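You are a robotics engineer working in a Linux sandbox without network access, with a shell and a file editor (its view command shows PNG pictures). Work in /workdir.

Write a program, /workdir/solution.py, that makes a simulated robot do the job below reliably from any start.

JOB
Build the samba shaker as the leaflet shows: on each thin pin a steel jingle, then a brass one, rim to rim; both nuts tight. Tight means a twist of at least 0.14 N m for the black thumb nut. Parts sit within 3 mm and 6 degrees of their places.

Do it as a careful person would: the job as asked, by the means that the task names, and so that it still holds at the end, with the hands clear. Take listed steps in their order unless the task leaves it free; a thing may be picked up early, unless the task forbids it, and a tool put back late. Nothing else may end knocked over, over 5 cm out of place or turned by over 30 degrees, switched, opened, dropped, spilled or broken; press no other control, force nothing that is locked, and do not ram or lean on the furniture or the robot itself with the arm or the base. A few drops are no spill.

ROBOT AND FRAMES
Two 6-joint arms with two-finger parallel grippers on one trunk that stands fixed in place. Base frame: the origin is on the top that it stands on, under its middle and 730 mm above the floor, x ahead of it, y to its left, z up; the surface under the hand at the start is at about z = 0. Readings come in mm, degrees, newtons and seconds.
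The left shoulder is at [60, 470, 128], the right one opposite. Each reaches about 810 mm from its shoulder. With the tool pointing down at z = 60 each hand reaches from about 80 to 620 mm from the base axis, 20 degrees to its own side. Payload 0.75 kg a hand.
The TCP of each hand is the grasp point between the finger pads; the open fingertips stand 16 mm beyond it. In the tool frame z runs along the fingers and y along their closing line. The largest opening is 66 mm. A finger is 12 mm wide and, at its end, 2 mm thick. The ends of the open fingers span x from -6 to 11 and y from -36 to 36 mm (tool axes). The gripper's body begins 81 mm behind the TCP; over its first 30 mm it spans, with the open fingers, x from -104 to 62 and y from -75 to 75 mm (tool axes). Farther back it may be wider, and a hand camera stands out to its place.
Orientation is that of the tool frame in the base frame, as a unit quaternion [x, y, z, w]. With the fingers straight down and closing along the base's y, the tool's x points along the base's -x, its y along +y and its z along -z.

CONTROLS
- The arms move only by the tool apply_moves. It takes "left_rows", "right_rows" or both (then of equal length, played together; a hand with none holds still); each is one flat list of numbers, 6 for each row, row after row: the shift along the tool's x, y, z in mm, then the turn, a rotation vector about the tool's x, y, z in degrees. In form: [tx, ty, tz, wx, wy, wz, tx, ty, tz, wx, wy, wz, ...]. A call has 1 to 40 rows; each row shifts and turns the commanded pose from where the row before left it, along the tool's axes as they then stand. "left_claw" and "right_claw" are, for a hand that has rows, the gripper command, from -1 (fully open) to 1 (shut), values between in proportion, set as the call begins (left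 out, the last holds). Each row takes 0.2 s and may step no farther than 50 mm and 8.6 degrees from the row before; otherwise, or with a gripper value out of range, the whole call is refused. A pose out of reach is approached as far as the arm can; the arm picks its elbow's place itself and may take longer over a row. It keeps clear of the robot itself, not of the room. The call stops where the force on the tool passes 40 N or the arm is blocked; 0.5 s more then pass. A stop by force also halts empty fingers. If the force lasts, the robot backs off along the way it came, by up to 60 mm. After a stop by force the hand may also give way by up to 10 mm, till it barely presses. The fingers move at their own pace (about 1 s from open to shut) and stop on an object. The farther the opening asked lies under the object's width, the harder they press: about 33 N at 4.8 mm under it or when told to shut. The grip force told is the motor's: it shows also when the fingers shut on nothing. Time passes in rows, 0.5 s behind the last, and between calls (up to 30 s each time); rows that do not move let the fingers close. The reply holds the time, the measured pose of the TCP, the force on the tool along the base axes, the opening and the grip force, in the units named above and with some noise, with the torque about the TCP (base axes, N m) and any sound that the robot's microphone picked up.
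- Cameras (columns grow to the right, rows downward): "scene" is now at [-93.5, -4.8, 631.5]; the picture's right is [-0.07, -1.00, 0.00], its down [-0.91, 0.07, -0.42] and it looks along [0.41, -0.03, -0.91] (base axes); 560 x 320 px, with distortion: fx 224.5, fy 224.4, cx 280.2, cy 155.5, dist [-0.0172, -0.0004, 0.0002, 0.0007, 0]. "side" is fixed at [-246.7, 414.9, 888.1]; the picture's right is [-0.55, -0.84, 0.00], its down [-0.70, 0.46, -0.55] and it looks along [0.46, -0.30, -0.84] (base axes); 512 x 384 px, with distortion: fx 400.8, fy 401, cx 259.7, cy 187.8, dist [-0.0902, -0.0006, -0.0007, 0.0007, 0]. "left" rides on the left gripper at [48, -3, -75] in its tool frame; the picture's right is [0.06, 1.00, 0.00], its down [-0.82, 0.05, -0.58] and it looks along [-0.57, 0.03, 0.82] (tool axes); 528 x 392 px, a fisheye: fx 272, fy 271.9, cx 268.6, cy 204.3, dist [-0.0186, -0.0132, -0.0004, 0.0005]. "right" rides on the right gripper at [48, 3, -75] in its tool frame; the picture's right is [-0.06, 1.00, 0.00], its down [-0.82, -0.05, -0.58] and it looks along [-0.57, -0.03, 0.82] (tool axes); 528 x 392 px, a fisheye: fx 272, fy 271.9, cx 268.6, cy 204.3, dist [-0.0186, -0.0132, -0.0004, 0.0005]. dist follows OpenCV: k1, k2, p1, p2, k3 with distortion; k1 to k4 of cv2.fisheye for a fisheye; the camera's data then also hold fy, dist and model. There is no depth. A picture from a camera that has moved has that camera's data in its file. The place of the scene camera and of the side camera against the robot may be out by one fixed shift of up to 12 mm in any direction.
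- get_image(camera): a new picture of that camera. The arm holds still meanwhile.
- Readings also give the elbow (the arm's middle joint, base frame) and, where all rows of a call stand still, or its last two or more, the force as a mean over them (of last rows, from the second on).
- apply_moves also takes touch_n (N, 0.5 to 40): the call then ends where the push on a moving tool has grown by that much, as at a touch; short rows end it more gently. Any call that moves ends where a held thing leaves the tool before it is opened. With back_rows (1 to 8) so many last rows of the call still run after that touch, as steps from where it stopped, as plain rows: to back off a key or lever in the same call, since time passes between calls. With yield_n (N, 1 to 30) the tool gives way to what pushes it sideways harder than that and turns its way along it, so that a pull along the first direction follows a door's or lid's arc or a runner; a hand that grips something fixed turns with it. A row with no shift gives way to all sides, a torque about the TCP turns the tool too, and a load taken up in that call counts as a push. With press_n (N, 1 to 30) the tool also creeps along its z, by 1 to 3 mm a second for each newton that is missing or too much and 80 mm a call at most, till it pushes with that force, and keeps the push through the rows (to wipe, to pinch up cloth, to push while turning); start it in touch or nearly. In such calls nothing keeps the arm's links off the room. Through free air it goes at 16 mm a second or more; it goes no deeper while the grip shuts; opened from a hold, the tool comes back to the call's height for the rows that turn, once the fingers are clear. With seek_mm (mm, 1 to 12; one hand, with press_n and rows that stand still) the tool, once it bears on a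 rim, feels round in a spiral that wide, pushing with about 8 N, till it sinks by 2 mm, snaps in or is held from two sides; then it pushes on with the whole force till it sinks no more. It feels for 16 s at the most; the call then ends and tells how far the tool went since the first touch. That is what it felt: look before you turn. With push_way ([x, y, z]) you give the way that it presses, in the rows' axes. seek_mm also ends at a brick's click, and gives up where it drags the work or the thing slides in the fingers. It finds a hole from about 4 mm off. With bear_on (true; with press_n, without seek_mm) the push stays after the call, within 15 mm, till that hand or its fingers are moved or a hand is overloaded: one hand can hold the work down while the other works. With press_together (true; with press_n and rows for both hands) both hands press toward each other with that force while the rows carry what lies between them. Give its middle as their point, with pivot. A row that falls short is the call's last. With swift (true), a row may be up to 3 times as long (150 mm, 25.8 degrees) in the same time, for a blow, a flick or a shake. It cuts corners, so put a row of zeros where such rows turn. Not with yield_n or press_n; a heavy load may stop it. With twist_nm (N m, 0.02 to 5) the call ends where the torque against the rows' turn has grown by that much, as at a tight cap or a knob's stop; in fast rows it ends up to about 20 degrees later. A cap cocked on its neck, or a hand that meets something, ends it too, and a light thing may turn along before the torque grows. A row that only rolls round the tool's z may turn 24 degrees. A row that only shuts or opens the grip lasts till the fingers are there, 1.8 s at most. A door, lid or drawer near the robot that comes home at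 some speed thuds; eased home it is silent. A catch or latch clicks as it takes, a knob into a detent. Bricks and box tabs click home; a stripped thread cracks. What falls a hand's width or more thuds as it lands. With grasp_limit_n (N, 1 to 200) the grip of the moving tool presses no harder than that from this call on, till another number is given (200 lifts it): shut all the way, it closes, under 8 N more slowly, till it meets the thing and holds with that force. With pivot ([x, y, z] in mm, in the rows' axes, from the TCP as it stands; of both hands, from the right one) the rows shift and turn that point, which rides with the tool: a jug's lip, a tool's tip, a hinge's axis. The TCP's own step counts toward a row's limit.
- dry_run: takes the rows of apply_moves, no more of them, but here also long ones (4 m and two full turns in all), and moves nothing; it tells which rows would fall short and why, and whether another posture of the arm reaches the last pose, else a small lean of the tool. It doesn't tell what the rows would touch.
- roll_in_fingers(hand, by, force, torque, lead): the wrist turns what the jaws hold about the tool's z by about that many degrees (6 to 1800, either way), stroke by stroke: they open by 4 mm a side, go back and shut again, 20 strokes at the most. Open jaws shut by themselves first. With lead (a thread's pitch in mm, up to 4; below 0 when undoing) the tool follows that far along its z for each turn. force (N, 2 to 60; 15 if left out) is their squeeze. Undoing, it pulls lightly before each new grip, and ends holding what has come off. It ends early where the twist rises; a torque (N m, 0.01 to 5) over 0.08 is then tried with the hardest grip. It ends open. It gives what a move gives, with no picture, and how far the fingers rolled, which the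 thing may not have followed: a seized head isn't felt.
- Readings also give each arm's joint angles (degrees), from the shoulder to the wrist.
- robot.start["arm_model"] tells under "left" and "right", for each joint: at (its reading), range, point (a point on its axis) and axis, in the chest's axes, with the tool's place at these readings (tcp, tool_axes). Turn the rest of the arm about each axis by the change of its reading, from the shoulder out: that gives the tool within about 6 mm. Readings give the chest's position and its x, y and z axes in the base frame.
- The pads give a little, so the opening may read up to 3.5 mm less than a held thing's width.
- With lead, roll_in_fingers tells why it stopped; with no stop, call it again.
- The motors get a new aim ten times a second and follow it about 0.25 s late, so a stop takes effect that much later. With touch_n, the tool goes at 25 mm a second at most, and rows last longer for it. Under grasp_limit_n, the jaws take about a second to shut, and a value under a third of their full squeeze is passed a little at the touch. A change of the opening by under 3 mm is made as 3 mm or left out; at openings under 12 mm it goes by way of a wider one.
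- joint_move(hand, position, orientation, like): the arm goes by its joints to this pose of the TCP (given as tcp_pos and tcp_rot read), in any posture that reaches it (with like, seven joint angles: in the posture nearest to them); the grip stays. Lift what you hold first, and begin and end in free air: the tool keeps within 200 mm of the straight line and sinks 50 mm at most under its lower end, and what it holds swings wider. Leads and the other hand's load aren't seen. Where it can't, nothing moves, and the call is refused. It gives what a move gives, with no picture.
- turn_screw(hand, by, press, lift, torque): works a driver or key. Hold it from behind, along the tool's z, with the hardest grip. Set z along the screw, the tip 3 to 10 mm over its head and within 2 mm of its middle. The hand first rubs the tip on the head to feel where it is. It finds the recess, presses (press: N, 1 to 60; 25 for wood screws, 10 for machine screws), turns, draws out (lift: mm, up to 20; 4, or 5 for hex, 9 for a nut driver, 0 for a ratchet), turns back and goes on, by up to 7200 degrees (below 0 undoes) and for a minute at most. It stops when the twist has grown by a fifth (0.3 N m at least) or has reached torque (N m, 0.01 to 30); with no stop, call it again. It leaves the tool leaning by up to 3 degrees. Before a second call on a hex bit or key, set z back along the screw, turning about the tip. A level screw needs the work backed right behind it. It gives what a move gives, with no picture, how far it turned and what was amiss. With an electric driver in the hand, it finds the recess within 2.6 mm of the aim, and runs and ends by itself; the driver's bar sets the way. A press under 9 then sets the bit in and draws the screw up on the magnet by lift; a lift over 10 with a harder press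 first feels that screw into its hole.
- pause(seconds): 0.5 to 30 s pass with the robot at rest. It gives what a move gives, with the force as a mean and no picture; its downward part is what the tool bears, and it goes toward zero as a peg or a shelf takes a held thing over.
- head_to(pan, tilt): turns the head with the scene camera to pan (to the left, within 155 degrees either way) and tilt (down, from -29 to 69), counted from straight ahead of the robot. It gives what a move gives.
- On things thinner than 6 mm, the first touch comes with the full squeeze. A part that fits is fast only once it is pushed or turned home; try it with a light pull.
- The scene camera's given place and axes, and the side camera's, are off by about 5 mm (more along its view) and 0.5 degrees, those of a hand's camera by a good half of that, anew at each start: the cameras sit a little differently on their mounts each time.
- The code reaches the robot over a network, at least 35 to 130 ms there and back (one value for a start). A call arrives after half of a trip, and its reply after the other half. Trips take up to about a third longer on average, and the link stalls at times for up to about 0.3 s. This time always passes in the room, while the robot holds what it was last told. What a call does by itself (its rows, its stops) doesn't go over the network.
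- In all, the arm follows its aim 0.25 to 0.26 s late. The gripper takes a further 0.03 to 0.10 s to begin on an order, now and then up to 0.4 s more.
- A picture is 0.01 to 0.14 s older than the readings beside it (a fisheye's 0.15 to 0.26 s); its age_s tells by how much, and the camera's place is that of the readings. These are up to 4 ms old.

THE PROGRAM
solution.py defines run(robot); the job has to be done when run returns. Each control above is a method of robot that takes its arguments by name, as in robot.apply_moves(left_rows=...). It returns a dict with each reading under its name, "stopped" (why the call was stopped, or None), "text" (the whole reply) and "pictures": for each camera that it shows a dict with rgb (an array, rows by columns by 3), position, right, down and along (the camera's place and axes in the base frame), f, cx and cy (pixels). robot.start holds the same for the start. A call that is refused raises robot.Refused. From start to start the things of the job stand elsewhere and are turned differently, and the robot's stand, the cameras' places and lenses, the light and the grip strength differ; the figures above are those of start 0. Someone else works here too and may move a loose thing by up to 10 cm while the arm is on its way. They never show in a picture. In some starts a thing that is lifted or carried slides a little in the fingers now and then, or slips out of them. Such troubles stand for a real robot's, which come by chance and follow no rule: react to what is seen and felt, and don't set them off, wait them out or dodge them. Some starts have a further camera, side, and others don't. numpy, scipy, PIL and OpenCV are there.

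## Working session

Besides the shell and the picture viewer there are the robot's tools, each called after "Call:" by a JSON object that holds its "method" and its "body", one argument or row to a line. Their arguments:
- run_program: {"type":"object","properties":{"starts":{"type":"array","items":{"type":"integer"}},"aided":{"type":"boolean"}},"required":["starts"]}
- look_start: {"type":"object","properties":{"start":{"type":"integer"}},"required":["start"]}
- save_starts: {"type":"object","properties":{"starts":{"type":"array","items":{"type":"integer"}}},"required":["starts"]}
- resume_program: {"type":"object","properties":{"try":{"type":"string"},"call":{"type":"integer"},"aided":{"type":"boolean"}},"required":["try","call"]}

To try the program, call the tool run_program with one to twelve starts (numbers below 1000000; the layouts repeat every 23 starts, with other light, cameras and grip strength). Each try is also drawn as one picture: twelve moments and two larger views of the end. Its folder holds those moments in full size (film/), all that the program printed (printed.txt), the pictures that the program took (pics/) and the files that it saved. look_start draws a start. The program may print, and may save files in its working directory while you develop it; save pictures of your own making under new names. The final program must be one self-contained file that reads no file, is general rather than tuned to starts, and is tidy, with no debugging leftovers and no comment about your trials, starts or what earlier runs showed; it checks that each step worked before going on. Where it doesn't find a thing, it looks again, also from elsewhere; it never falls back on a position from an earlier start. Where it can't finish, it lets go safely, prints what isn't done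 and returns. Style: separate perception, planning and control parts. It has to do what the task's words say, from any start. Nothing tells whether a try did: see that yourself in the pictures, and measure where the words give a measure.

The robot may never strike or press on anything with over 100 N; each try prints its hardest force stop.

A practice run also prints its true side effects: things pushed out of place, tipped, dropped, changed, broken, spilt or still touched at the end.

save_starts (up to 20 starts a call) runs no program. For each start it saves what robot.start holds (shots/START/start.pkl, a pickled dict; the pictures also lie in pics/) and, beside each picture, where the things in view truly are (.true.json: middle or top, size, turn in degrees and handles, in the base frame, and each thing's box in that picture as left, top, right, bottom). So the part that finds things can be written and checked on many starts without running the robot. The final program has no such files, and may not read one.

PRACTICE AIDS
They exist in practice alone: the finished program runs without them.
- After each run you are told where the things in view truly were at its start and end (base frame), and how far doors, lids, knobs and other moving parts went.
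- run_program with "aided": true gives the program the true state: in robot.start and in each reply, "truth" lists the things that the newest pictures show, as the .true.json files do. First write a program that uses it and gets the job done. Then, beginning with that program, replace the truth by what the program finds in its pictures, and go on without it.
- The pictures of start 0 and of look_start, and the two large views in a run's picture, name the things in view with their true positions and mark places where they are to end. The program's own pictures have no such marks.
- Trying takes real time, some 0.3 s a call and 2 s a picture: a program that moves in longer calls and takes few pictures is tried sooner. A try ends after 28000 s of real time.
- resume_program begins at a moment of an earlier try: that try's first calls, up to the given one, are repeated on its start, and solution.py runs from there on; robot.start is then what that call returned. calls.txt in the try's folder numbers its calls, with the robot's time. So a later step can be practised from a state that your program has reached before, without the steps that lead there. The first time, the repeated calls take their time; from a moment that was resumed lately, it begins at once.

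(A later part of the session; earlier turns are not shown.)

Call:
{"method": "run_program", "body": {
  "starts": [0,3,8,9,10,12],
  "aided": true
}}

```text
start 0: the program ran to its end; ended at 1376 s after 792 calls; force stops 0; side effects: none; picture: runs/024_start0/film.png
truly, at the start (base frame, mm): green shaker frame middle [161.0, 28.0, 32.0], turned -89.0 degrees; steel jingle middle [250.0, 341.0, 28.0], turned -82.0 degrees; steel jingle middle [328.0, 352.0, 28.0], turned -82.0 degrees; steel jingle middle [262.0, 264.0, 28.0], turned -82.0 degrees; steel jingle middle [339.0, 275.0, 28.0], turned -82.0 degrees; brass jingle middle [232.0, -213.0, 23.0], turned -89.0 degrees; brass jingle middle [310.0, -211.0, 23.0], turned -89.0 degrees; brass jingle middle [234.0, -291.0, 23.0], turned -89.0 degrees; brass jingle middle [312.0, -289.0, 23.0], turned -89.0 degrees; red spacer middle [97.0, 279.0, 15.0], turned -53.0 degrees; red spacer middle [340.0, 80.0, 15.0], turned 118.0 degrees; red spacer middle [294.0, -365.0, 15.0], turned 46.0 degrees; yellow top rail middle [286.0, 45.0, 5.0], turned -86.0 degrees; black thumb nut middle [163.0, -361.0, 10.0], turned -109.0 degrees; black thumb nut middle [70.0, 40.0, 10.0], turned -79.0 degrees; shaker leaflet middle [495.0, -55.0, 133.0], turned -92.0 degrees
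truly, at the end (base frame, mm): green shaker frame middle [159.0, 33.0, 32.0], turned -89.0 degrees; steel jingle middle [160.0, -63.0, 16.0], turned -59.0 degrees; steel jingle middle [159.0, -7.0, 21.0], turned -72.0 degrees; steel jingle middle [262.0, 265.0, 28.0], turned -81.0 degrees; steel jingle middle [161.0, -33.0, 21.0], turned -110.0 degrees; brass jingle middle [232.0, -213.0, 23.0], turned -89.0 degrees; brass jingle middle [310.0, -211.0, 23.0], turned -89.0 degrees; brass jingle middle [234.0, -291.0, 23.0], turned -89.0 degrees; brass jingle middle [312.0, -289.0, 23.0], turned -89.0 degrees; red spacer middle [97.0, 279.0, 15.0], turned -53.0 degrees; red spacer middle [340.0, 80.0, 15.0], turned 118.0 degrees; red spacer middle [294.0, -365.0, 15.0], turned 46.0 degrees; yellow top rail middle [289.0, 44.0, 5.0], turned -87.0 degrees; black thumb nut middle [163.0, -361.0, 10.0], turned -109.0 degrees; black thumb nut middle [70.0, 40.0, 10.0], turned -79.0 degrees; tube rattle middle [535.0, 600.0, 70.0], turned -90.0 degrees
[50] ! Trying again: DROP steel jingle at [285.5 140.4  88. ]
[112] ! Trying again: DROP steel jingle at [336.2 287.   86.7]
[297] ! Trying again: the steel jingle at -40 mm along the frame doesn't go on
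[360] ! Trying again: DROP steel jingle at [413.7 278.5  86.5]
[411] ! Trying again: the steel jingle is not where it was
[447] ! Trying again: the right arm has fallen short of its aim
[471] ! Trying again: the right arm has fallen short of its aim
[495] ! Trying again: the right arm has fallen short of its aim
[533] ! Trying again: the right arm has fallen short of its aim
[557] ! Trying again: the right arm has fallen short of its aim
[581] ! Trying again: the right arm has fallen short of its aim
[605] ! Trying again: the right arm has fallen short of its aim
[629] ! Trying again: the right arm has fallen short of its aim
[663] ! Trying again: the right arm has fallen short of its aim
[688] ! Trying again: the right arm has fallen short of its aim
[726] ! Trying again: the right arm has fallen short of its aim
[764] ! Trying again: the right arm has fallen short of its aim
[788] ! Trying again: the right arm has fallen short of its aim
[788] ! Giving up: the steel jingle at +40 mm along the frame could not be fitted
[792] END robot t 1376 real 1067 cpu 131

start 3: the program ran to its end; ended at 1730 s after 1106 calls; force stops 0; side effects: none; picture: runs/024_start3/film.png
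truly, at the start (base frame, mm): green shaker frame middle [265.0, 0.0, 32.0], turned -90.0 degrees; steel jingle middle [354.0, 312.0, 28.0], turned -99.0 degrees; steel jingle middle [431.0, 299.0, 28.0], turned -99.0 degrees; steel jingle middle [342.0, 235.0, 28.0], turned -99.0 degrees; steel jingle middle [419.0, 222.0, 28.0], turned -99.0 degrees; brass jingle middle [328.0, -175.0, 23.0], turned -88.0 degrees; brass jingle middle [406.0, -173.0, 23.0], turned -88.0 degrees; brass jingle middle [331.0, -253.0, 23.0], turned -88.0 degrees; brass jingle middle [409.0, -250.0, 23.0], turned -88.0 degrees; red spacer middle [386.0, 115.0, 15.0], turned -44.0 degrees; red spacer middle [250.0, 322.0, 15.0], turned -93.0 degrees; red spacer middle [560.0, -232.0, 15.0], turned 54.0 degrees; yellow top rail middle [131.0, -57.0, 5.0], turned 99.0 degrees; black thumb nut middle [186.0, -297.0, 10.0], turned 80.0 degrees; black thumb nut middle [423.0, -331.0, 10.0], turned -39.0 degrees; jingle peg board middle [369.0, -213.0, 16.0], turned -88.0 degrees
truly, at the end (base frame, mm): green shaker frame middle [259.0, -14.0, 32.0], turned -103.0 degrees; steel jingle middle [240.0, -106.0, 16.0], turned -116.0 degrees; steel jingle middle [269.0, 25.0, 16.0], turned -165.0 degrees; steel jingle middle [251.0, -53.0, 16.0], turned -122.0 degrees; steel jingle middle [281.0, 78.0, 16.0], turned -170.0 degrees; brass jingle middle [251.0, -54.0, 23.0], turned 8.0 degrees; brass jingle middle [268.0, 26.0, 23.0], turned -126.0 degrees; brass jingle middle [238.0, -106.0, 23.0], turned -135.0 degrees; brass jingle middle [280.0, 79.0, 23.0], turned 47.0 degrees; red spacer middle [288.0, 118.0, 27.0], turned -16.0 degrees; red spacer middle [259.0, -13.0, 27.0], turned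 -34.0 degrees; red spacer middle [229.0, -145.0, 27.0], turned -1.0 degrees; yellow top rail middle [212.0, -4.0, 5.0], turned 81.0 degrees; black thumb nut middle [186.0, -297.0, 10.0], turned 80.0 degrees; black thumb nut middle [423.0, -331.0, 10.0], turned -39.0 degrees; tube rattle middle [635.0, 600.0, 70.0], turned -90.0 degrees
[50] ! Trying again: DROP steel jingle at [381.7 194.   85.7]
[114] ! Trying again: DROP steel jingle at [339.4 140.6  84.7]
[179] ! Trying again: DROP steel jingle at [397.1 197.8  86.7]
[333] ! Trying again: DROP brass jingle at [ 298.3 -152.7   86.6]
[387] ! Trying again: the brass jingle is not where it was
[419] ! Trying again: DROP brass jingle at [271.3 -42.7  86.3]
[453] ! Trying again: stopped in row 3 (right hand): the held thing left the tool; the commanded pose is now the measu
[562] ! Trying again: DROP brass jingle at [ 386.5 -140.1   91.1]
[715] ! Trying again: DROP spacer at [299.3 156.2  81.6]
[822] ! Trying again: DROP spacer at [ 275.5 -217.5  144.4]
[935] ! Trying again: DROP spacer at [302.2 110.3  85.3]
[1085] ! Trying again: DROP rail at [208.   -3.8  81.4]
[1103] ! Giving up: no rail can be brought to its place
[1106] END robot t 1730 real 1491 cpu 253

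start 8: the program ran to its end; ended at 2494 s after 1427 calls; force stops 0; side effects: none; picture: runs/024_start8/film.png
truly, at the start (base frame, mm): green shaker frame middle [240.0, -123.0, 32.0], turned -86.0 degrees; steel jingle middle [346.0, 163.0, 28.0], turned -77.0 degrees; steel jingle middle [422.0, 180.0, 28.0], turned -77.0 degrees; steel jingle middle [363.0, 86.0, 28.0], turned -77.0 degrees; steel jingle middle [439.0, 103.0, 28.0], turned -77.0 degrees; brass jingle middle [337.0, -325.0, 23.0], turned -92.0 degrees; brass jingle middle [415.0, -328.0, 23.0], turned -92.0 degrees; brass jingle middle [334.0, -403.0, 23.0], turned -92.0 degrees; brass jingle middle [412.0, -406.0, 23.0], turned -92.0 degrees; red spacer middle [210.0, 227.0, 15.0], turned -166.0 degrees; red spacer middle [587.0, 141.0, 15.0], turned -88.0 degrees; red spacer middle [287.0, -472.0, 15.0], turned 10.0 degrees; yellow top rail middle [60.0, -203.0, 5.0], turned -87.0 degrees; black thumb nut middle [351.0, -533.0, 10.0], turned 157.0 degrees; black thumb nut middle [357.0, -471.0, 10.0], turned 120.0 degrees; jingle peg board middle [393.0, 133.0, 16.0], turned -77.0 degrees
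truly, at the end (base frame, mm): green shaker frame middle [237.0, -125.0, 32.0], turned -87.0 degrees; steel jingle middle [239.0, -166.0, 16.0], turned -11.0 degrees; steel jingle middle [235.0, -86.0, 16.0], turned -131.0 degrees; steel jingle middle [242.0, -221.0, 16.0], turned -43.0 degrees; steel jingle middle [231.0, -31.0, 16.0], turned -121.0 degrees; brass jingle middle [239.0, -166.0, 23.0], turned -58.0 degrees; brass jingle middle [231.0, -31.0, 23.0], turned -60.0 degrees; brass jingle middle [242.0, -221.0, 23.0], turned -58.0 degrees; brass jingle middle [234.0, -85.0, 23.0], turned -40.0 degrees; red spacer middle [244.0, -261.0, 27.0], turned -123.0 degrees; red spacer middle [229.0, 9.0, 27.0], turned -164.0 degrees; red spacer middle [237.0, -125.0, 27.0], turned -67.0 degrees; yellow top rail middle [237.0, -125.0, 46.0], turned -87.0 degrees; black thumb nut middle [229.0, 9.0, 61.0], turned -70.0 degrees; black thumb nut middle [244.0, -260.0, 61.0], turned -21.0 degrees; jingle peg board middle [371.0, -367.0, 16.0], turned -92.0 degrees
[81] ! Trying again: DROP steel jingle at [304.6  98.1  89.7]
[352] ! Trying again: the spacer is not where it was
[385] ! Trying again: DROP spacer at [ 278.9 -210.2   84.4]
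[502] ! Trying again: DROP spacer at [156.4  41.1  88.3]
[613] ! Trying again: DROP spacer at [536.4  83.4  85.6]
[803] ! Trying again: DROP thumb nut at [ 251.5 -256.3   86.1]
[1029] ! Trying again: DROP thumb nut at [297.6 -47.4  85.5]
[1050] ! Trying again: the thumb nut is not where it was
[1070] ! Trying again: the thumb nut is not where it was
[1090] ! Trying again: the thumb nut is not where it was
[1110] ! Trying again: the thumb nut is not where it was
[1130] ! Trying again: the thumb nut is not where it was
[1150] ! Trying again: the thumb nut is not where it was
[1170] ! Trying again: the thumb nut is not where it was
[1190] ! Trying again: the thumb nut is not where it was
[1253] ! Trying again: the thumb nut is not where it was
[1427] END robot t 2494 real 3174 cpu 447

start 9: the program ran to its end; ended at 950 s after 600 calls; force stops 0; side effects: none; picture: runs/024_start9/film.png
truly, at the start (base frame, mm): green shaker frame middle [265.0, -100.0, 32.0], turned -90.0 degrees; steel jingle middle [345.0, 240.0, 28.0], turned -98.0 degrees; steel jingle middle [423.0, 229.0, 28.0], turned -98.0 degrees; steel jingle middle [335.0, 163.0, 28.0], turned -98.0 degrees; steel jingle middle [412.0, 152.0, 28.0], turned -98.0 degrees; brass jingle middle [395.0, -347.0, 23.0], turned -115.0 degrees; brass jingle middle [466.0, -380.0, 23.0], turned -115.0 degrees; brass jingle middle [362.0, -418.0, 23.0], turned -115.0 degrees; brass jingle middle [433.0, -451.0, 23.0], turned -115.0 degrees; red spacer middle [188.0, 232.0, 15.0], turned -15.0 degrees; red spacer middle [182.0, -86.0, 15.0], turned -123.0 degrees; red spacer middle [223.0, -253.0, 15.0], turned 16.0 degrees; yellow top rail middle [395.0, -119.0, 5.0], turned -94.0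 degrees; black thumb nut middle [192.0, -326.0, 10.0], turned 46.0 degrees; black thumb nut middle [159.0, -232.0, 10.0], turned -21.0 degrees; jingle peg board middle [379.0, 196.0, 16.0], turned -98.0 degrees
truly, at the end (base frame, mm): green shaker frame middle [265.0, -99.0, 32.0], turned -90.0 degrees; steel jingle middle [263.0, -194.0, 16.0], turned -127.0 degrees; steel jingle middle [266.0, -59.0, 16.0], turned -111.0 degrees; steel jingle middle [264.0, -139.0, 16.0], turned 176.0 degrees; steel jingle middle [265.0, -4.0, 16.0], turned -98.0 degrees; brass jingle middle [264.0, -139.0, 23.0], turned -104.0 degrees; brass jingle middle [264.0, -58.0, 23.0], turned -22.0 degrees; brass jingle middle [264.0, -195.0, 23.0], turned -53.0 degrees; brass jingle middle [417.0, -375.0, 14.0], turned -109.0 degrees; red spacer middle [188.0, 232.0, 15.0], turned -15.0 degrees; red spacer middle [182.0, -86.0, 15.0], turned -123.0 degrees; red spacer middle [223.0, -253.0, 15.0], turned 16.0 degrees; yellow top rail middle [396.0, -119.0, 5.0], turned -94.0 degrees; black thumb nut middle [192.0, -326.0, 10.0], turned 46.0 degrees; black thumb nut middle [159.0, -232.0, 10.0], turned -21.0 degrees; jingle peg board middle [412.0, -399.0, 16.0], turned -115.0 degrees
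[127] ! Trying again: DROP steel jingle at [306.1 -96.2  86.7]
[198] ! Trying again: DROP steel jingle at [356.5  47.8  86.2]
[262] ! Trying again: DROP steel jingle at [257.   -8.5  84.4]
[296] ! Trying again: the steel jingle sits askew in the fingers
[395] ! Trying again: DROP brass jingle at [ 350.2 -351.3   90.7]
[460] ! Trying again: DROP brass jingle at [ 348.4 -238.4   88.8]
[526] ! Trying again: DROP brass jingle at [ 435.5 -366.8   90.8]
[597] ! Giving up: no brass jingle can be brought to its place
[600] END robot t 950 real 843 cpu 136

start 10: the program ran to its end; ended at 3638 s after 2021 calls; force stops 0; side effects: none; picture: runs/024_start10/film.png
truly, at the start (base frame, mm): green shaker frame middle [222.0, 99.0, 32.0], turned 95.0 degrees; steel jingle middle [325.0, 270.0, 28.0], turned -89.0 degrees; steel jingle middle [403.0, 271.0, 28.0], turned -89.0 degrees; steel jingle middle [326.0, 192.0, 28.0], turned -89.0 degrees; steel jingle middle [404.0, 193.0, 28.0], turned -89.0 degrees; brass jingle middle [441.0, -272.0, 23.0], turned -84.0 degrees; brass jingle middle [519.0, -263.0, 23.0], turned -84.0 degrees; brass jingle middle [449.0, -349.0, 23.0], turned -84.0 degrees; brass jingle middle [527.0, -341.0, 23.0], turned -84.0 degrees; red spacer middle [357.0, 67.0, 15.0], turned -90.0 degrees; red spacer middle [105.0, -105.0, 15.0], turned 106.0 degrees; red spacer middle [297.0, -351.0, 15.0], turned -100.0 degrees; yellow top rail middle [339.0, -129.0, 5.0], turned -92.0 degrees; black thumb nut middle [240.0, -468.0, 10.0], turned 99.0 degrees; black thumb nut middle [434.0, -440.0, 10.0], turned -98.0 degrees; jingle peg board middle [364.0, 231.0, 16.0], turned -89.0 degrees
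truly, at the end (base frame, mm): green shaker frame middle [217.0, 102.0, 32.0], turned 95.0 degrees; steel jingle middle [220.0, 62.0, 16.0], turned -128.0 degrees; brass jingle middle [221.0, 62.0, 23.0], turned -139.0 degrees; brass jingle middle [210.0, 196.0, 23.0], turned 101.0 degrees; brass jingle middle [225.0, 6.0, 23.0], turned -89.0 degrees; brass jingle middle [215.0, 141.0, 23.0], turned -41.0 degrees; red spacer middle [229.0, -33.0, 27.0], turned -42.0 degrees; yellow top rail middle [218.0, 102.0, 46.0], turned -85.0 degrees; black thumb nut middle [228.0, -33.0, 61.0], turned 160.0 degrees; black thumb nut middle [117.0, -354.0, 11.0], turned -115.0 degrees
[120] ! Trying again: DROP steel jingle at [338.5 204.   85.7]
[223] ! Trying again: DROP brass jingle at [ 434.1 -245.8   88.5]
[327] ! Trying again: DROP brass jingle at [321.  -13.   86.1]
[349] ! Trying again: the brass jingle is not where it was
[369] ! Trying again: the brass jingle is not where it was
[390] ! Trying again: the brass jingle is not where it was
[410] ! Trying again: the brass jingle is not where it was
[481] ! Trying again: the frame is not where it was
[545] ! Trying again: the brass jingle is not where it was
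[567] ! Trying again: the brass jingle is not where it was
[669] ! Trying again: DROP spacer at [ 282.1 -112.6   86.4]
[780] ! Trying again: DROP spacer at [210.1 100.2  84.2]
[919] ! Trying again: DROP thumb nut at [ 327.7 -311.9   88.3]
[1208] ! Trying again: DROP thumb nut at [ 397.8 -249.1   86.2]
[1356] ! Trying again: the right arm has fallen short of its aim
[1366] ! Trying again: the right arm has fallen short of its aim
[1376] ! Trying again: the right arm has fallen short of its aim
[1385] ! Trying again: the thumb nut is not where it was
[1476] ! Trying again: the right arm has fallen short of its aim
[1485] ! Trying again: the thumb nut is not where it was
[1633] ! Trying again: the right arm has fallen short of its aim
[1642] ! Trying again: the thumb nut is not where it was
[1663] ! Trying again: the left arm has fallen short of its aim
[1772] ! Trying again: the thumb nut is not where it was
[1889] ! Trying again: the thumb nut is not where it was
[2005] ! Trying again: the right arm has fallen short of its aim
[2015] ! Trying again: the right arm has fallen short of its aim
[2015] ! Giving up: the thumb nut at +135 mm along the frame could not be fitted
[2021] END robot t 3638 real 3672 cpu 523

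start 12: the program ran to its end; ended at 2444 s after 1452 calls; force stops 0; side effects: none; picture: runs/024_start12/film.png
truly, at the start (base frame, mm): green shaker frame middle [315.0, 0.0, 32.0], turned -90.0 degrees; steel jingle middle [417.0, 321.0, 28.0], turned -84.0 degrees; steel jingle middle [495.0, 328.0, 28.0], turned -84.0 degrees; steel jingle middle [425.0, 243.0, 28.0], turned -84.0 degrees; steel jingle middle [503.0, 251.0, 28.0], turned -84.0 degrees; brass jingle middle [411.0, -249.0, 23.0], turned -81.0 degrees; brass jingle middle [488.0, -237.0, 23.0], turned -81.0 degrees; brass jingle middle [423.0, -326.0, 23.0], turned -81.0 degrees; brass jingle middle [500.0, -314.0, 23.0], turned -81.0 degrees; red spacer middle [173.0, 52.0, 15.0], turned -87.0 degrees; red spacer middle [268.0, 16.0, 15.0], turned 25.0 degrees; red spacer middle [201.0, -338.0, 15.0], turned -140.0 degrees; yellow top rail middle [409.0, 1.0, 5.0], turned -86.0 degrees; black thumb nut middle [392.0, -455.0, 10.0], turned -126.0 degrees; black thumb nut middle [591.0, -216.0, 10.0], turned 91.0 degrees; jingle peg board middle [460.0, 286.0, 16.0], turned -84.0 degrees
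truly, at the end (base frame, mm): green shaker frame middle [301.0, 5.0, 32.0], turned -92.0 degrees; steel jingle middle [299.0, -91.0, 16.0], turned -152.0 degrees; steel jingle middle [303.0, 45.0, 16.0], turned -152.0 degrees; steel jingle middle [300.0, -35.0, 16.0], turned 179.0 degrees; steel jingle middle [304.0, 99.0, 16.0], turned 117.0 degrees; brass jingle middle [301.0, -35.0, 23.0], turned -85.0 degrees; brass jingle middle [305.0, 99.0, 23.0], turned -25.0 degrees; brass jingle middle [299.0, -89.0, 23.0], turned 44.0 degrees; brass jingle middle [304.0, 45.0, 23.0], turned -17.0 degrees; red spacer middle [297.0, -131.0, 27.0], turned -149.0 degrees; red spacer middle [307.0, 140.0, 27.0], turned -39.0 degrees; red spacer middle [301.0, 5.0, 27.0], turned 2.0 degrees; yellow top rail middle [302.0, 4.0, 46.0], turned -92.0 degrees; black thumb nut middle [297.0, -130.0, 61.0], turned 96.0 degrees; black thumb nut middle [306.0, 140.0, 61.0], turned 26.0 degrees
[81] ! Trying again: DROP steel jingle at [398.6  83.6  86.8]
[178] ! Trying again: DROP steel jingle at [426.2 165.5  86.4]
[211] ! Trying again: the steel jingle sits askew in the fingers
[303] ! Trying again: DROP brass jingle at [ 410.3 -273.7   91.8]
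[439] ! Trying again: DROP brass jingle at [388.8  28.   86.9]
[506] ! Trying again: DROP spacer at [ 240.4 -282.6   83. ]
[617] ! Trying again: DROP spacer at [215.4  18.2  85.7]
[765] ! Trying again: DROP rail at [358.1  -8.9  79.9]
[837] ! Trying again: DROP thumb nut at [ 399.9 -360.3   83.5]
[1075] ! Trying again: DROP thumb nut at [422.9   1.3  80.8]
[1452] END robot t 2444 real 3149 cpu 397
```

```bash
cd /workdir; cat dev/show.sh; grep -nE "IDENT|PLAN|REACH|STOPPED|SLID|askew|Trying|PECK|Giving" runs/024_start0/log.txt | cut -c1-220 | head -70
```

```text
show () 
{ 
    awk -v a=$2 -v b=$3 '{n=substr($1,2)+0} n>=a&&n<=b' $1 | sed -E 's/ +/ /g' | cut -c1-${4:-170}
}
10:[33] PLAN t=73 steel jingle at -95 mm along the frame cost 2.2 left tilt 0 from [248.9 341.5  24. ] head 315 180 to [164.  -66.9  12. ] 
19:[50] ! Trying again: DROP steel jingle at [285.5 140.4  88. ]
29:[68] IDENT steel jingle True [285.5 142.2  12.7] lean 0 | 0.87@2 0.60@180 0.55@134 | truth [288, 140, 14] tilt 0 yaw -50
30:[68] PLAN t=135 steel jingle at -95 mm along the frame cost 7.0 left tilt 0 from [285.5 142.2   9.2] head 315 180 to [162.6 -65.8  12. ] 
44:[92]    PECK steel jingle True gap -0.8
48:[96] PLAN t=174 steel jingle at -40 mm along the frame cost 2.2 left tilt 0 from [323.2 355.1  24. ] head 330 180 to [161.2 -10.4  12. ] 
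57:[112] ! Trying again: DROP steel jingle at [336.2 287.   86.7]
67:[130] IDENT steel jingle False [472.2 171.4   0. ] lean 11 | 0.29@105 0.25@60 0.10@100 | truth [339, 276, 28] tilt 0 yaw -84
73:[144] IDENT steel jingle False [ 394.3 -152.     0. ] lean 11 | 0.32@64 0.30@128 0.18@80 | truth [163, -65, 16] tilt 0 yaw -58
79:[157] IDENT steel jingle False [-15.3 -41.5   0. ] lean 11 | 0.34@43 0.18@97 0.18@82 | truth [163, -65, 16] tilt 0 yaw -58
85:[171] IDENT steel jingle True [330.7 289.2  34.4] lean 0 | 0.70@3 0.43@177 0.26@76 | truth [335, 289, 35] tilt 0 yaw -89
86:[171] PLAN t=303 steel jingle at -40 mm along the frame cost 3.2 left tilt 0 from [330.7 289.2  30.9] head 165 180 to [159.6  -9.2  12. ] 
98:[193]    PECK steel jingle False gap 45.7
102:[204]    PECK steel jingle False gap 45.2
106:[210]    PECK steel jingle False gap 45.3
111:[224]    PECK steel jingle False gap 45.1
115:[231]    PECK steel jingle False gap 45.2
121:[248]    PECK steel jingle False gap 7.0
128:[265]    PECK steel jingle False gap 6.8
134:[279]    PECK steel jingle False gap 6.9
140:[297]    PECK steel jingle False gap 7.0
141:[297] ! Trying again: the steel jingle at -40 mm along the frame doesn't go on
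152:[329] IDENT steel jingle True [419.8 424.1   3.5] lean 0 | 0.90@1 0.54@131 0.52@178 | truth [425, 424, 4] tilt 0 yaw -26
159:[344] IDENT steel jingle True [157.7 -30.3  20.6] lean 14 | 0.69@14 0.41@168 0.37@123 | truth [161, -31, 20] tilt 15 yaw -109
160:[344] PLAN t=511 steel jingle at -40 mm along the frame cost 2.8 left tilt 0 from [419.8 424.1   0. ] head 75 180 to [155.9  -5.2  12. ] 
170:[360] ! Trying again: DROP steel jingle at [413.7 278.5  86.5]
180:[378] IDENT steel jingle True [410.2 279.4   3.5] lean 0 | 0.88@1 0.54@135 0.53@179 | truth [415, 279, 4] tilt 0 yaw -7
181:[378] PLAN t=565 steel jingle at -40 mm along the frame cost 2.7 left tilt 0 from [410.2 279.4   0. ] head 300 180 to [156.3  -4.8  12. ] 
195:[404]    PECK steel jingle True gap 6.4
199:[408] PLAN t=605 steel jingle at +40 mm along the frame cost 3.3 left tilt 0 from [157.6 -31.1  17.2] head 195 180 to [154.3  73.6  12. ] 
202:[411] ! Trying again: the steel jingle is not where it was
211:[428] IDENT steel jingle False [ 392.6 -162.3    0. ] lean 14 | 0.28@118 0.24@84 0.22@50 | truth [160, -63, 16] tilt 0 yaw -59
217:[441] IDENT steel jingle False [-125.3  -59.7    0. ] lean 14 | 0.12@46 0.08@140 0.06@17 | truth [160, -63, 16] tilt 0 yaw -59
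220:[447]   REACH ["ut of reach, approached as far as the arm can: row 3 (row 3: the arm would meet the robot's body; short by 3.0 mm and 3.0 degrees)"]
221:[447] ! Trying again: the right arm has fallen short of its aim
230:[465] IDENT steel jingle False [ 395.4 -190.4    0. ] lean 14 | 0.31@127 0.30@51 0.23@83 | truth [160, -63, 16] tilt 0 yaw -59
233:[471]   REACH ["ut of reach, approached as far as the arm can: row 4 (row 4: the arm would meet the robot's body; short by 4.0 mm and 4.0 degrees)"]
234:[471] ! Trying again: the right arm has fallen short of its aim
243:[489] IDENT steel jingle False [ 395.5 -190.7    0. ] lean 14 | 0.30@129 0.29@50 0.24@81 | truth [160, -63, 16] tilt 0 yaw -59
246:[495]   REACH ["ut of reach, approached as far as the arm can: row 5 (row 5: the arm would meet the robot's body; short by 4.0 mm and 4.0 degrees)"]
247:[495] ! Trying again: the right arm has fallen short of its aim
256:[513] IDENT steel jingle False [ 397.5 -190.8    0. ] lean 14 | 0.23@68 0.23@113 0.23@84 | truth [160, -63, 16] tilt 0 yaw -59
262:[527] IDENT steel jingle False [-104.2  -53.6    0. ] lean 14 | 0.12@35 0.11@144 0.06@180 | truth [160, -63, 16] tilt 0 yaw -59
265:[533]   REACH ["ut of reach, approached as far as the arm can: row 5 (row 5: the arm would meet the robot's body; short by 5.0 mm and 4.0 degrees)"]
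266:[533] ! Trying again: the right arm has fallen short of its aim
275:[551] IDENT steel jingle False [ 397.5 -183.7    0. ] lean 14 | 0.26@65 0.25@115 0.21@96 | truth [160, -63, 16] tilt 0 yaw -59
278:[557]   REACH ["ut of reach, approached as far as the arm can: row 4 (row 4: the arm would meet the robot's body; short by 4.0 mm and 4.0 degrees)"]
279:[557] ! Trying again: the right arm has fallen short of its aim
288:[575] IDENT steel jingle False [ 397.5 -183.8    0. ] lean 14 | 0.32@117 0.25@80 0.16@39 | truth [160, -63, 16] tilt 0 yaw -59
291:[581]   REACH ["ut of reach, approached as far as the arm can: row 4 (row 4: the arm would meet the robot's body; short by 4.0 mm and 4.0 degrees)"]
292:[581] ! Trying again: the right arm has fallen short of its aim
301:[599] IDENT steel jingle False [ 397.5 -183.8    0. ] lean 14 | 0.31@116 0.27@65 0.21@96 | truth [160, -63, 16] tilt 0 yaw -59
304:[605]   REACH ["ut of reach, approached as far as the arm can: row 4 (row 4: the arm would meet the robot's body; short by 5.0 mm and 5.0 degrees)"]
305:[605] ! Trying again: the right arm has fallen short of its aim
314:[623] IDENT steel jingle False [ 397.5 -183.8    0. ] lean 14 | 0.29@117 0.27@64 0.19@97 | truth [160, -63, 16] tilt 0 yaw -59
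317:[629]   REACH ["ut of reach, approached as far as the arm can: row 4 (row 4: the arm would meet the robot's body; short by 3.0 mm and 3.0 degrees)"]
318:[629] ! Trying again: the right arm has fallen short of its aim
327:[648] IDENT steel jingle False [-17.8 -41.6   0. ] lean 14 | 0.25@42 0.21@98 0.19@82 | truth [160, -63, 16] tilt 0 yaw -59
333:[661] IDENT steel jingle False [ 397.5 -185.6    0. ] lean 14 | 0.26@115 0.24@66 0.22@96 | truth [160, -63, 16] tilt 0 yaw -59
335:[663]   REACH [" of reach, approached as far as the arm can: row 36 (row 36: the arm would meet the robot's body; short by 8.0 mm and 1.0 degrees)"]
336:[663] ! Trying again: the right arm has fallen short of its aim
345:[682] IDENT steel jingle False [ 397.5 -182.1    0. ] lean 14 | 0.26@114 0.24@67 0.22@96 | truth [160, -63, 16] tilt 0 yaw -59
348:[688]   REACH ["ut of reach, approached as far as the arm can: row 4 (row 4: the arm would meet the robot's body; short by 4.0 mm and 5.0 degrees)"]
349:[688] ! Trying again: the right arm has fallen short of its aim
358:[707] IDENT steel jingle False [-15.5 -42.1   0. ] lean 14 | 0.25@42 0.17@99 0.15@82 | truth [160, -63, 16] tilt 0 yaw -59
364:[720] IDENT steel jingle False [ 397.5 -183.9    0. ] lean 14 | 0.27@115 0.20@96 0.19@39 | truth [160, -63, 16] tilt 0 yaw -59
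367:[726]   REACH ["ut of reach, approached as far as the arm can: row 5 (row 5: the arm would meet the robot's body; short by 5.0 mm and 4.0 degrees)"]
368:[726] ! Trying again: the right arm has fallen short of its aim
377:[745] IDENT steel jingle False [-25.8 -41.5   0. ] lean 14 | 0.29@42 0.19@99 0.18@82 | truth [160, -63, 16] tilt 0 yaw -59
383:[758] IDENT steel jingle False [ 397.5 -183.9    0. ] lean 14 | 0.27@116 0.19@97 0.16@40 | truth [160, -63, 16] tilt 0 yaw -59
```

```bash
cd /workdir; cat src/e_plan.py
```

```text
# ======================================================================================
# PLANNING: grasps, clearances and routes
# ======================================================================================

TOOL_DOWN = np.diag([-1.0, 1.0, -1.0])
REACH = 586.0
MAST = np.array([-55.0, 0.0])
CLEAR_HEIGHT = 84.0
TILTS = np.radians([0, 7, 13, 19, 25])
ALL_TILTS = np.radians(np.arange(-180, 180, 5))


class Grip:
    """Where a kind of part is gripped: at which height, by which point of the tool, and how wide."""

    def __init__(self, height, tool_point, width, opening):
        self.height, self.tool_point = height, np.array(tool_point, float)
        self.width, self.opening = width, opening


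GRIPS = {STEEL: Grip(4.5, (3.5, 0, 10.5), 46, 60), BRASS: Grip(2.5, (3.5, 0, 10.7), 46, 60),
         SPACER: Grip(21, (3.5, 0, 9), 16, 34), RAIL: Grip(5, (4, 0, 12.5), 36, 54),
         NUT: Grip(14.5, (0, 0, 10), 22, 40), FRAME: Grip(10, (4, 0, 10), 28, 48)}


def tool_pose(point, heading, tilt=0.0, tool_point=(0, 0, 0)):
    """The tool over a point, its camera looking along heading and its fingers leaning that way."""
    rotation = turn(UP * heading) @ turn((0, -tilt, 0)) @ TOOL_DOWN
    return pose(point - rotation @ tool_point, rotation)


def heading_of(tool):
    return float(np.arctan2(tool[1, 1], tool[0, 1]) - np.pi / 2)


def grasp_pose(kind, where, heading, tilt):
    """The tool's pose for gripping a part, with the fingertips just off the table at the lowest.

    Heading and tilt count in the part's own frame."""
    grip = GRIPS[kind]
    tool = where @ tool_pose(UP * grip.height, heading, tilt, grip.tool_point)
    lowest = place(tool, [(x, y * grip.opening, FINGERTIP) for x in (-1, 9) for y in (-0.5, 0.5)])[:, 2].min()
    return shifted(tool, UP * max(0, 1.2 - lowest))


def backed_off(tool, distance):
    """The tool drawn up from a grasp as steeply as it can be without moving along its closing line."""
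    return shifted(tool, unit(UP - tool[2, 1] * tool[:3, 1]) * distance)


HAND_CORNERS = np.array([(x, y, -81) for x in (-45, 45) for y in (-75, 75)] + [(-104, y, -81) for y in (-30, 30)]
                        + [(68, y, -68) for y in (-22, 22)] + [(x, 0, -150) for x in (-104, 68)])


def hand_points(opening):
    """Points on the surface of the fingers, the gripper's body and the wrist, in the tool frame."""
    points = []
    for back in (0, 4, 9, 15, 22, 30, 38, 47, 57, 68, 80):
        for x in np.linspace(-1 - 0.35 * back, 9 + 0.19 * back, 3 + back // 20):
            for y in opening / 2 + np.linspace(0, 2 + 0.45 * back, 2 + back // 20):
                points += [(x, y, FINGERTIP - back), (x, -y, FINGERTIP - back)]
    for z in (-81, -111):
        points += [(x, y, z) for x in np.linspace(-45, 45, 4) for y in np.linspace(-75, 75, 7)]
        points += [(x, y, z) for x in (-104, -75, 64) for y in (-30, 0, 30)]
    points += [(68, y, -68) for y in (-22, 0, 22)]
    return np.vstack([points, lathe((50, -150), (45, -210))[::6]])


class Room:
    """What stands in the hands' way, as convex bodies that reach down to the table."""

    NORMALS = unit(np.vstack([lathe((1, 0))[::3], lathe((1, 0.51), (1, -0.3))[::6], [UP]]))
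    ROBOT = [lathe((48, 0), (53, 58)), np.vstack([lathe((28, 0)), lathe((28, 560)) - (170, 0, 0)])] + [
        lathe(*profile) + (60, y, 0) for y in (-470, 470) for profile in (((112, 0), (112, 15)), ((62, 0), (62, 150)))]

    def __init__(self, things):
        bodies = [(np.eye(4), vertices) for vertices in self.ROBOT]
        for thing in things:
            kind, where = thing.kind, thing.pose
            if kind.period:
                bodies += [(where, shape.vertices) for shape in kind.shapes + kind.extras]
            else:
                bodies.append((np.eye(4), place(where, kind.body)))
        self.bodies = [(inverse(where), (vertices @ self.NORMALS.T).max(0)) for where, vertices in bodies]

    def clearance(self, points):
        """The least distance of each set of points (the last but one axis) from everything."""
        least = np.full(points.shape[:-2], 99.0)
        flat = points.reshape(-1, 3)
        middle = flat.mean(0)
        radius = np.linalg.norm(flat - middle, axis=1).max()
        for local, extents in self.bodies:
            if (place(local, middle) @ self.NORMALS.T - extents).max() < radius + 30:
                least = np.minimum(least, (place(local, points) @ self.NORMALS.T - extents).max(-1).min(-1))
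        return least


def within_reach(chain, tool):
    """Whether the wrist is neither too far nor too near, and the forearm keeps off the mast."""
    span = place(tool, (0, 0, -chain.WRIST)) - chain.shoulder
    to_mast = MAST - chain.shoulder[:2]
    passing = span[:2] * np.clip(to_mast @ span[:2] / (span[:2] @ span[:2]), 0, 1)
    return np.linalg.norm(span) < REACH and np.hypot(*span[:2]) > 105 and np.linalg.norm(to_mast - passing) > 92


def reined_in(chain, tool, reach=REACH + 10):
    """The tool drawn toward the shoulder as far as the arm's length asks for."""
    span = place(tool, (0, 0, -chain.WRIST)) - chain.shoulder
    longest = np.sqrt(max(reach ** 2 - span[2] ** 2, 200 ** 2))
    return shifted(tool, span * (1, 1, 0) * min(0, longest / np.hypot(*span[:2]) - 1))


def drawn_clear(chain, room, tool):
    """The nearest pose toward the shoulder at which an open hand is in reach and clear of everything."""
    inward = (chain.shoulder - tool[:3, 3]) * (1, 1, 0)
    options = [shifted(tool, unit(inward) * pull) for pull in np.arange(0, max(np.linalg.norm(inward) - 170, 1), 15)]
    return next((option for option in options if within_reach(chain, option)
                 and room.clearance(place(option, hand_points(66))) > 10), options[-1])


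def outward(chain, point):
    """The heading from an arm's shoulder to a point."""
    return float(np.arctan2(*(point - chain.shoulder)[1::-1]))


def carry_pose(tool, kind=None, hold=None):
    """The pose straight over a tool pose at which the hand and its load clear everything."""
    lowest = place(tool, np.vstack([HAND_CORNERS, (4, 0, FINGERTIP + 3)]))[:, 2].min()
    if kind is not None:
        lowest = min(lowest, place(tool @ hold, kind.body)[:, 2].min())
    return shifted(tool, UP * max(0, CLEAR_HEIGHT - lowest))


def best_grasp(chain, room, kind, where, tilt, opening):
    """The cost and heading of the best way to hold a part at a place; the cost may be infinite."""
    natural, options = outward(chain, where[:3, 3]), []
    for heading in np.radians(np.arange(0, 360, 180 if kind.period else 15)):
        tool = grasp_pose(kind, where, heading, tilt)
        roll = abs(wrapped(heading_of(tool) - natural))
        if roll < 2.6 and abs(tool[2, 1]) < 0.55 and place(tool, HAND_CORNERS)[:, 2].min() > 7:
            if within_reach(chain, carry_pose(tool, kind, inverse(tool) @ where)):
                options.append((roll + (angle_between(tool[:3, 2], -UP) / 18) ** 2 + 25 * tool[2, 1] ** 2, heading, tool))
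    if options:
        points = hand_points(opening)
        gaps = room.clearance(np.array([place(tool, points) for _, _, tool in options]))
        costs = np.array([option[0] for option in options]) + 0.15 * np.maximum(0, 9 - gaps) ** 2
        for index in (i for i in np.argsort(costs) if gaps[i] > -3):
            _, heading, tool = options[index]
            if all(chain.attains(chain.posture(p), p, 0.1) for p in (tool, carry_pose(tool))):
                return costs[index], heading
    return np.inf, 0.0


def plan_lookout(chain, room, tool, frame):
    """The tool rolled about its axis so that the frame's bar runs across the camera's picture."""
    def cost(option):
        heading = heading_of(option)
        roll = abs(wrapped(heading - outward(chain, tool[:3, 3])))
        gap = room.clearance(place(option, hand_points(46)))
        return (3 * abs(np.cos(heading - yaw_of(frame))) + 0.5 * np.linalg.norm(step_between(tool, option))
                + 0.15 * max(0, 12 - gap) ** 2 + 10 * (roll > 2.6))

    return min((tool @ flat_pose(0, 0, angle) for angle in np.radians(np.arange(-120, 121, 10))), key=cost)


def plan_sweep(chain, room, where):
    """The headings between which the hand can roll round a nut, clockwise from the first."""
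    headings = outward(chain, where[:3, 3]) + np.radians(np.arange(150, -151, -10))
    where = pose(where[:3, 3])
    gaps = room.clearance(np.array([place(grasp_pose(NUT, where, h, 0), hand_points(36)) for h in headings]))
    runs = [list(run) for free, run in itertools.groupby(range(len(gaps)), lambda i: gaps[i] > min(4, gaps.max() - 1))
            if free]
    widest = max(runs, key=len)
    return headings[widest[0]], headings[widest[-1]]


def plan_roles(arms, room, nut, handle):
    """Which arm turns a nut and which holds the frame by a handle, with that grasp's tilt; None if they can't."""
    options = [(best_grasp(holder.chain, room, FRAME, handle, tilt, GRIPS[FRAME].opening)[0]
                + np.linalg.norm(nut[:3, 3] - driver.chain.shoulder) / 50, driver, holder, tilt)
               for (driver, holder), tilt in itertools.product(itertools.permutations(arms), TILTS)
               if within_reach(driver.chain, carry_pose(grasp_pose(NUT, nut, 0, 0)))]
    best = min(options, key=lambda option: option[0], default=(np.inf,))
    return best[1:] if best[0] < np.inf else None


def plan_viewpoints(chain, spot):
    """Poses from which a hand's camera sees a spot from three sides and from above."""
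    natural = outward(chain, spot[:3, 3])
    span = max(np.linalg.norm((spot[:3, 3] - chain.shoulder)[:2]), 220)
    over = place(flat_pose(*chain.shoulder[:2], natural), (span, 0, CLEAR_HEIGHT + 22))
    return [tool_pose(over, natural + side, tool_point=(-short, 0, 0))
            for side, short in ((-1.3, 60), (-0.3, 60), (0.5, 0), (1.3, 60))]


class Transfer:
    """One arm's way of taking a part from one place to another: its seat, or a spot on the table."""

    def __init__(self, cost=np.inf, arm=None, tilt=0.0, take=0.0, give=0.0, spot=None):
        self.cost, self.arm, self.tilt, self.spot = cost, arm, tilt, spot
        self.take_heading, self.give_heading = take, give


def held_pose(transfer, where):
    """The tool's pose that brings the held part to a pose."""
    hold, tool = transfer.arm.hold, tool_pose(np.zeros(3), transfer.give_heading, transfer.tilt)
    rotation = turn_onto((tool @ hold)[:3, 2], UP) @ tool[:3, :3]
    if transfer.arm.load.kind.period:
        rotation = turn(UP * wrapped(-yaw_of(rotation @ hold[:3, :3]), np.pi)) @ rotation
    return where @ pose(-rotation @ hold[:3, 3], rotation)


def free_spots(room, kind, yaw, arms, count):
    """The poses on the table that best leave room round a part and suit the arms, each with its cost."""
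    spots = np.mgrid[70:480:25, -425:426:25, 0:1].reshape(3, -1).T.astype(float)
    body = lathe((kind.width / 2, 1), (kind.width / 2, kind.height))[::4]
    body = np.vstack([body + (x, 0, 0) for x in np.linspace(-0.5, 0.5, 7) * (kind.length - kind.width)])
    gaps = room.clearance(spots[:, None] + place(flat_pose(0, 0, yaw), body))
    spans = np.max([np.linalg.norm(spots - arm.chain.shoulder * (1, 1, 0), axis=1) for arm in arms], 0)
    ranks = np.maximum(abs(spans - 380), 60) + 4 * np.maximum(0, 35 - gaps) - 0.7 * gaps
    return [(flat_pose(*spots[i, :2], yaw), 0.1 * max(0, 30 - gaps[i])) for i in np.argsort(ranks)[:count] if gaps[i] > 10]


class TransferPlanner:
    """The ways of bringing one part nearer to a target; grasps like those that have failed on it cost more."""

    def __init__(self, arms, room, part, target):
        self.arms, self.room, self.part, self.kind, self.target = arms, room, part, part.kind, target

    def cheapest(self, source, goals, tilts):
        """The best transfer to one of some goals, which are poses with a cost of their own."""
        best, grip = Transfer(), GRIPS[self.kind]
        for arm, tilt in itertools.product(self.arms, tilts):
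            taking, take = best_grasp(arm.chain, self.room, self.kind, source, tilt, grip.opening)
            taking += 6 * sum(t.arm is arm and abs(t.tilt - tilt) < 0.15 for t in self.part.failed_grasps)
            for goal, cost in goals:
                cost += taking + sum(np.linalg.norm(p[:3, 3] - arm.chain.shoulder) for p in (source, goal)) / 400
                if cost < best.cost:
                    giving, give = best_grasp(arm.chain, self.room, self.kind, goal, tilt, grip.width + 8)
                    if cost + giving < best.cost:
                        best = Transfer(cost + giving, arm, tilt, take, give, goal)
        return best

    def mounting(self):
        """Takes the part straight to its seat."""
        transfer = self.cheapest(self.part.pose, [(self.target, 0)], TILTS)
        transfer.spot = None
        return transfer

    def relay(self):
        """Stands the part upright on a spot of the table from which it can be mounted."""
        spots = [entry for users in [self.arms] + [[arm] for arm in self.arms]
                 for entry in free_spots(self.room, self.kind, yaw_of(self.target), users, 3 * len(users))]
        goals = [(spot, cost + self.cheapest(spot, [(self.target, 0)], TILTS).cost) for spot, cost in spots]
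        return self.cheapest(self.part.pose, goals, TILTS if self.part.pose[2, 2] > 0.99 else ALL_TILTS)

    def tipping(self):
        """Lays a fallen part on its side, with room to right it; a jingle is let go on edge and tips over."""
        if self.part.pose[2, 2] > 0.7:
            return Transfer()
        lean, heights = (np.radians(65), (45, 58)) if self.kind in PEG_LEVELS else (np.pi / 2, (self.kind.width / 2,))
        goals = [(pose(spot[:3, 3] + UP * height, leaning(outward(arm.chain, spot[:3, 3]) + bearing, lean)), cost + height)
                 for arm in self.arms for spot, cost in free_spots(self.room, self.kind, 0, [arm], 3)
                 for bearing, height in itertools.product((-1.3, 1.3), heights)]
        return self.cheapest(self.part.pose, goals, ALL_TILTS)


def plan_set_down(arm, room):
    """The tool's pose that puts a held part down where it can be gripped anew, upright if that can be done."""
    kind, tilt, options = arm.load.kind, np.arctan2(-arm.hold[0, 2], -arm.hold[2, 2]), [(np.inf, None)]
    for spot, cost in free_spots(room, kind, yaw_of(arm.load_pose), [arm], 20):
        giving, heading = best_grasp(arm.chain, room, kind, spot, tilt, GRIPS[kind].opening)
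        options.append((cost + giving + np.linalg.norm((spot - arm.tool)[:2, 3]) / 200,
                        held_pose(Transfer(arm=arm, tilt=tilt, give=heading), spot)))
        plain = tool_pose(spot[:3, 3], outward(arm.chain, spot[:3, 3]))
        if within_reach(arm.chain, carry_pose(plain)) and not kind.period:
            lowest = min(place(plain @ arm.hold, kind.body)[:, 2].min(), -FINGERTIP - 1)
            options.append((cost + 100, shifted(plain, -UP * lowest)))
    return min(options, key=lambda option: option[0])[1]


def plan_route(chain, room, start, goal, points):
    """Postures from start to a goal pose, drawn in and raised as far as the room asks for."""
    end = chain.posture(goal)
    first = chain.true_tool(start)
    count = int(max(np.linalg.norm(goal[:3, 3] - first[:3, 3]) / 30, abs(end - start).max() / 0.1,
                    abs(end - start)[[0, 5]].sum() / 0.11, abs(end - start)[0] * 550 / 34)) + 1
    shares = np.arange(1, count + 1) / count
    guesses = [start + share * (end - start) for share in shares]
    best = None
    for pull, lift in ((0, 0), (0, 40), (50, 30), (110, 60)):
        tools = []
        for share, joints in zip(shares, guesses):
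            tool, bulge = chain.true_tool(joints), min(1, 3 * share, 3 - 3 * share)
            tool[2, 3] = first[2, 3] + share * (goal[2, 3] - first[2, 3]) + lift * bulge
            inward = (chain.shoulder - tool[:3, 3]) * (1, 1, 0)
            tool = shifted(tool, unit(inward) * bulge * np.clip(np.linalg.norm(inward) - 200, 0, pull))
            tools.append(reined_in(chain, tool) if share < 1 else goal)
        gaps = [room.clearance(place(tool, points)) for tool in tools]
        score = min(min(gaps), 12)
        if best is None or score > best[0] + 1:
            best = score, tools
        if score >= min(12, gaps[-1] - 1):
            break
    route = [chain.solve(tool, joints, chain.true_tool) for tool, joints in zip(best[1], guesses)]
    return [joints if chain.attains(joints, tool) else guess for joints, tool, guess in zip(route, best[1], guesses)]
```

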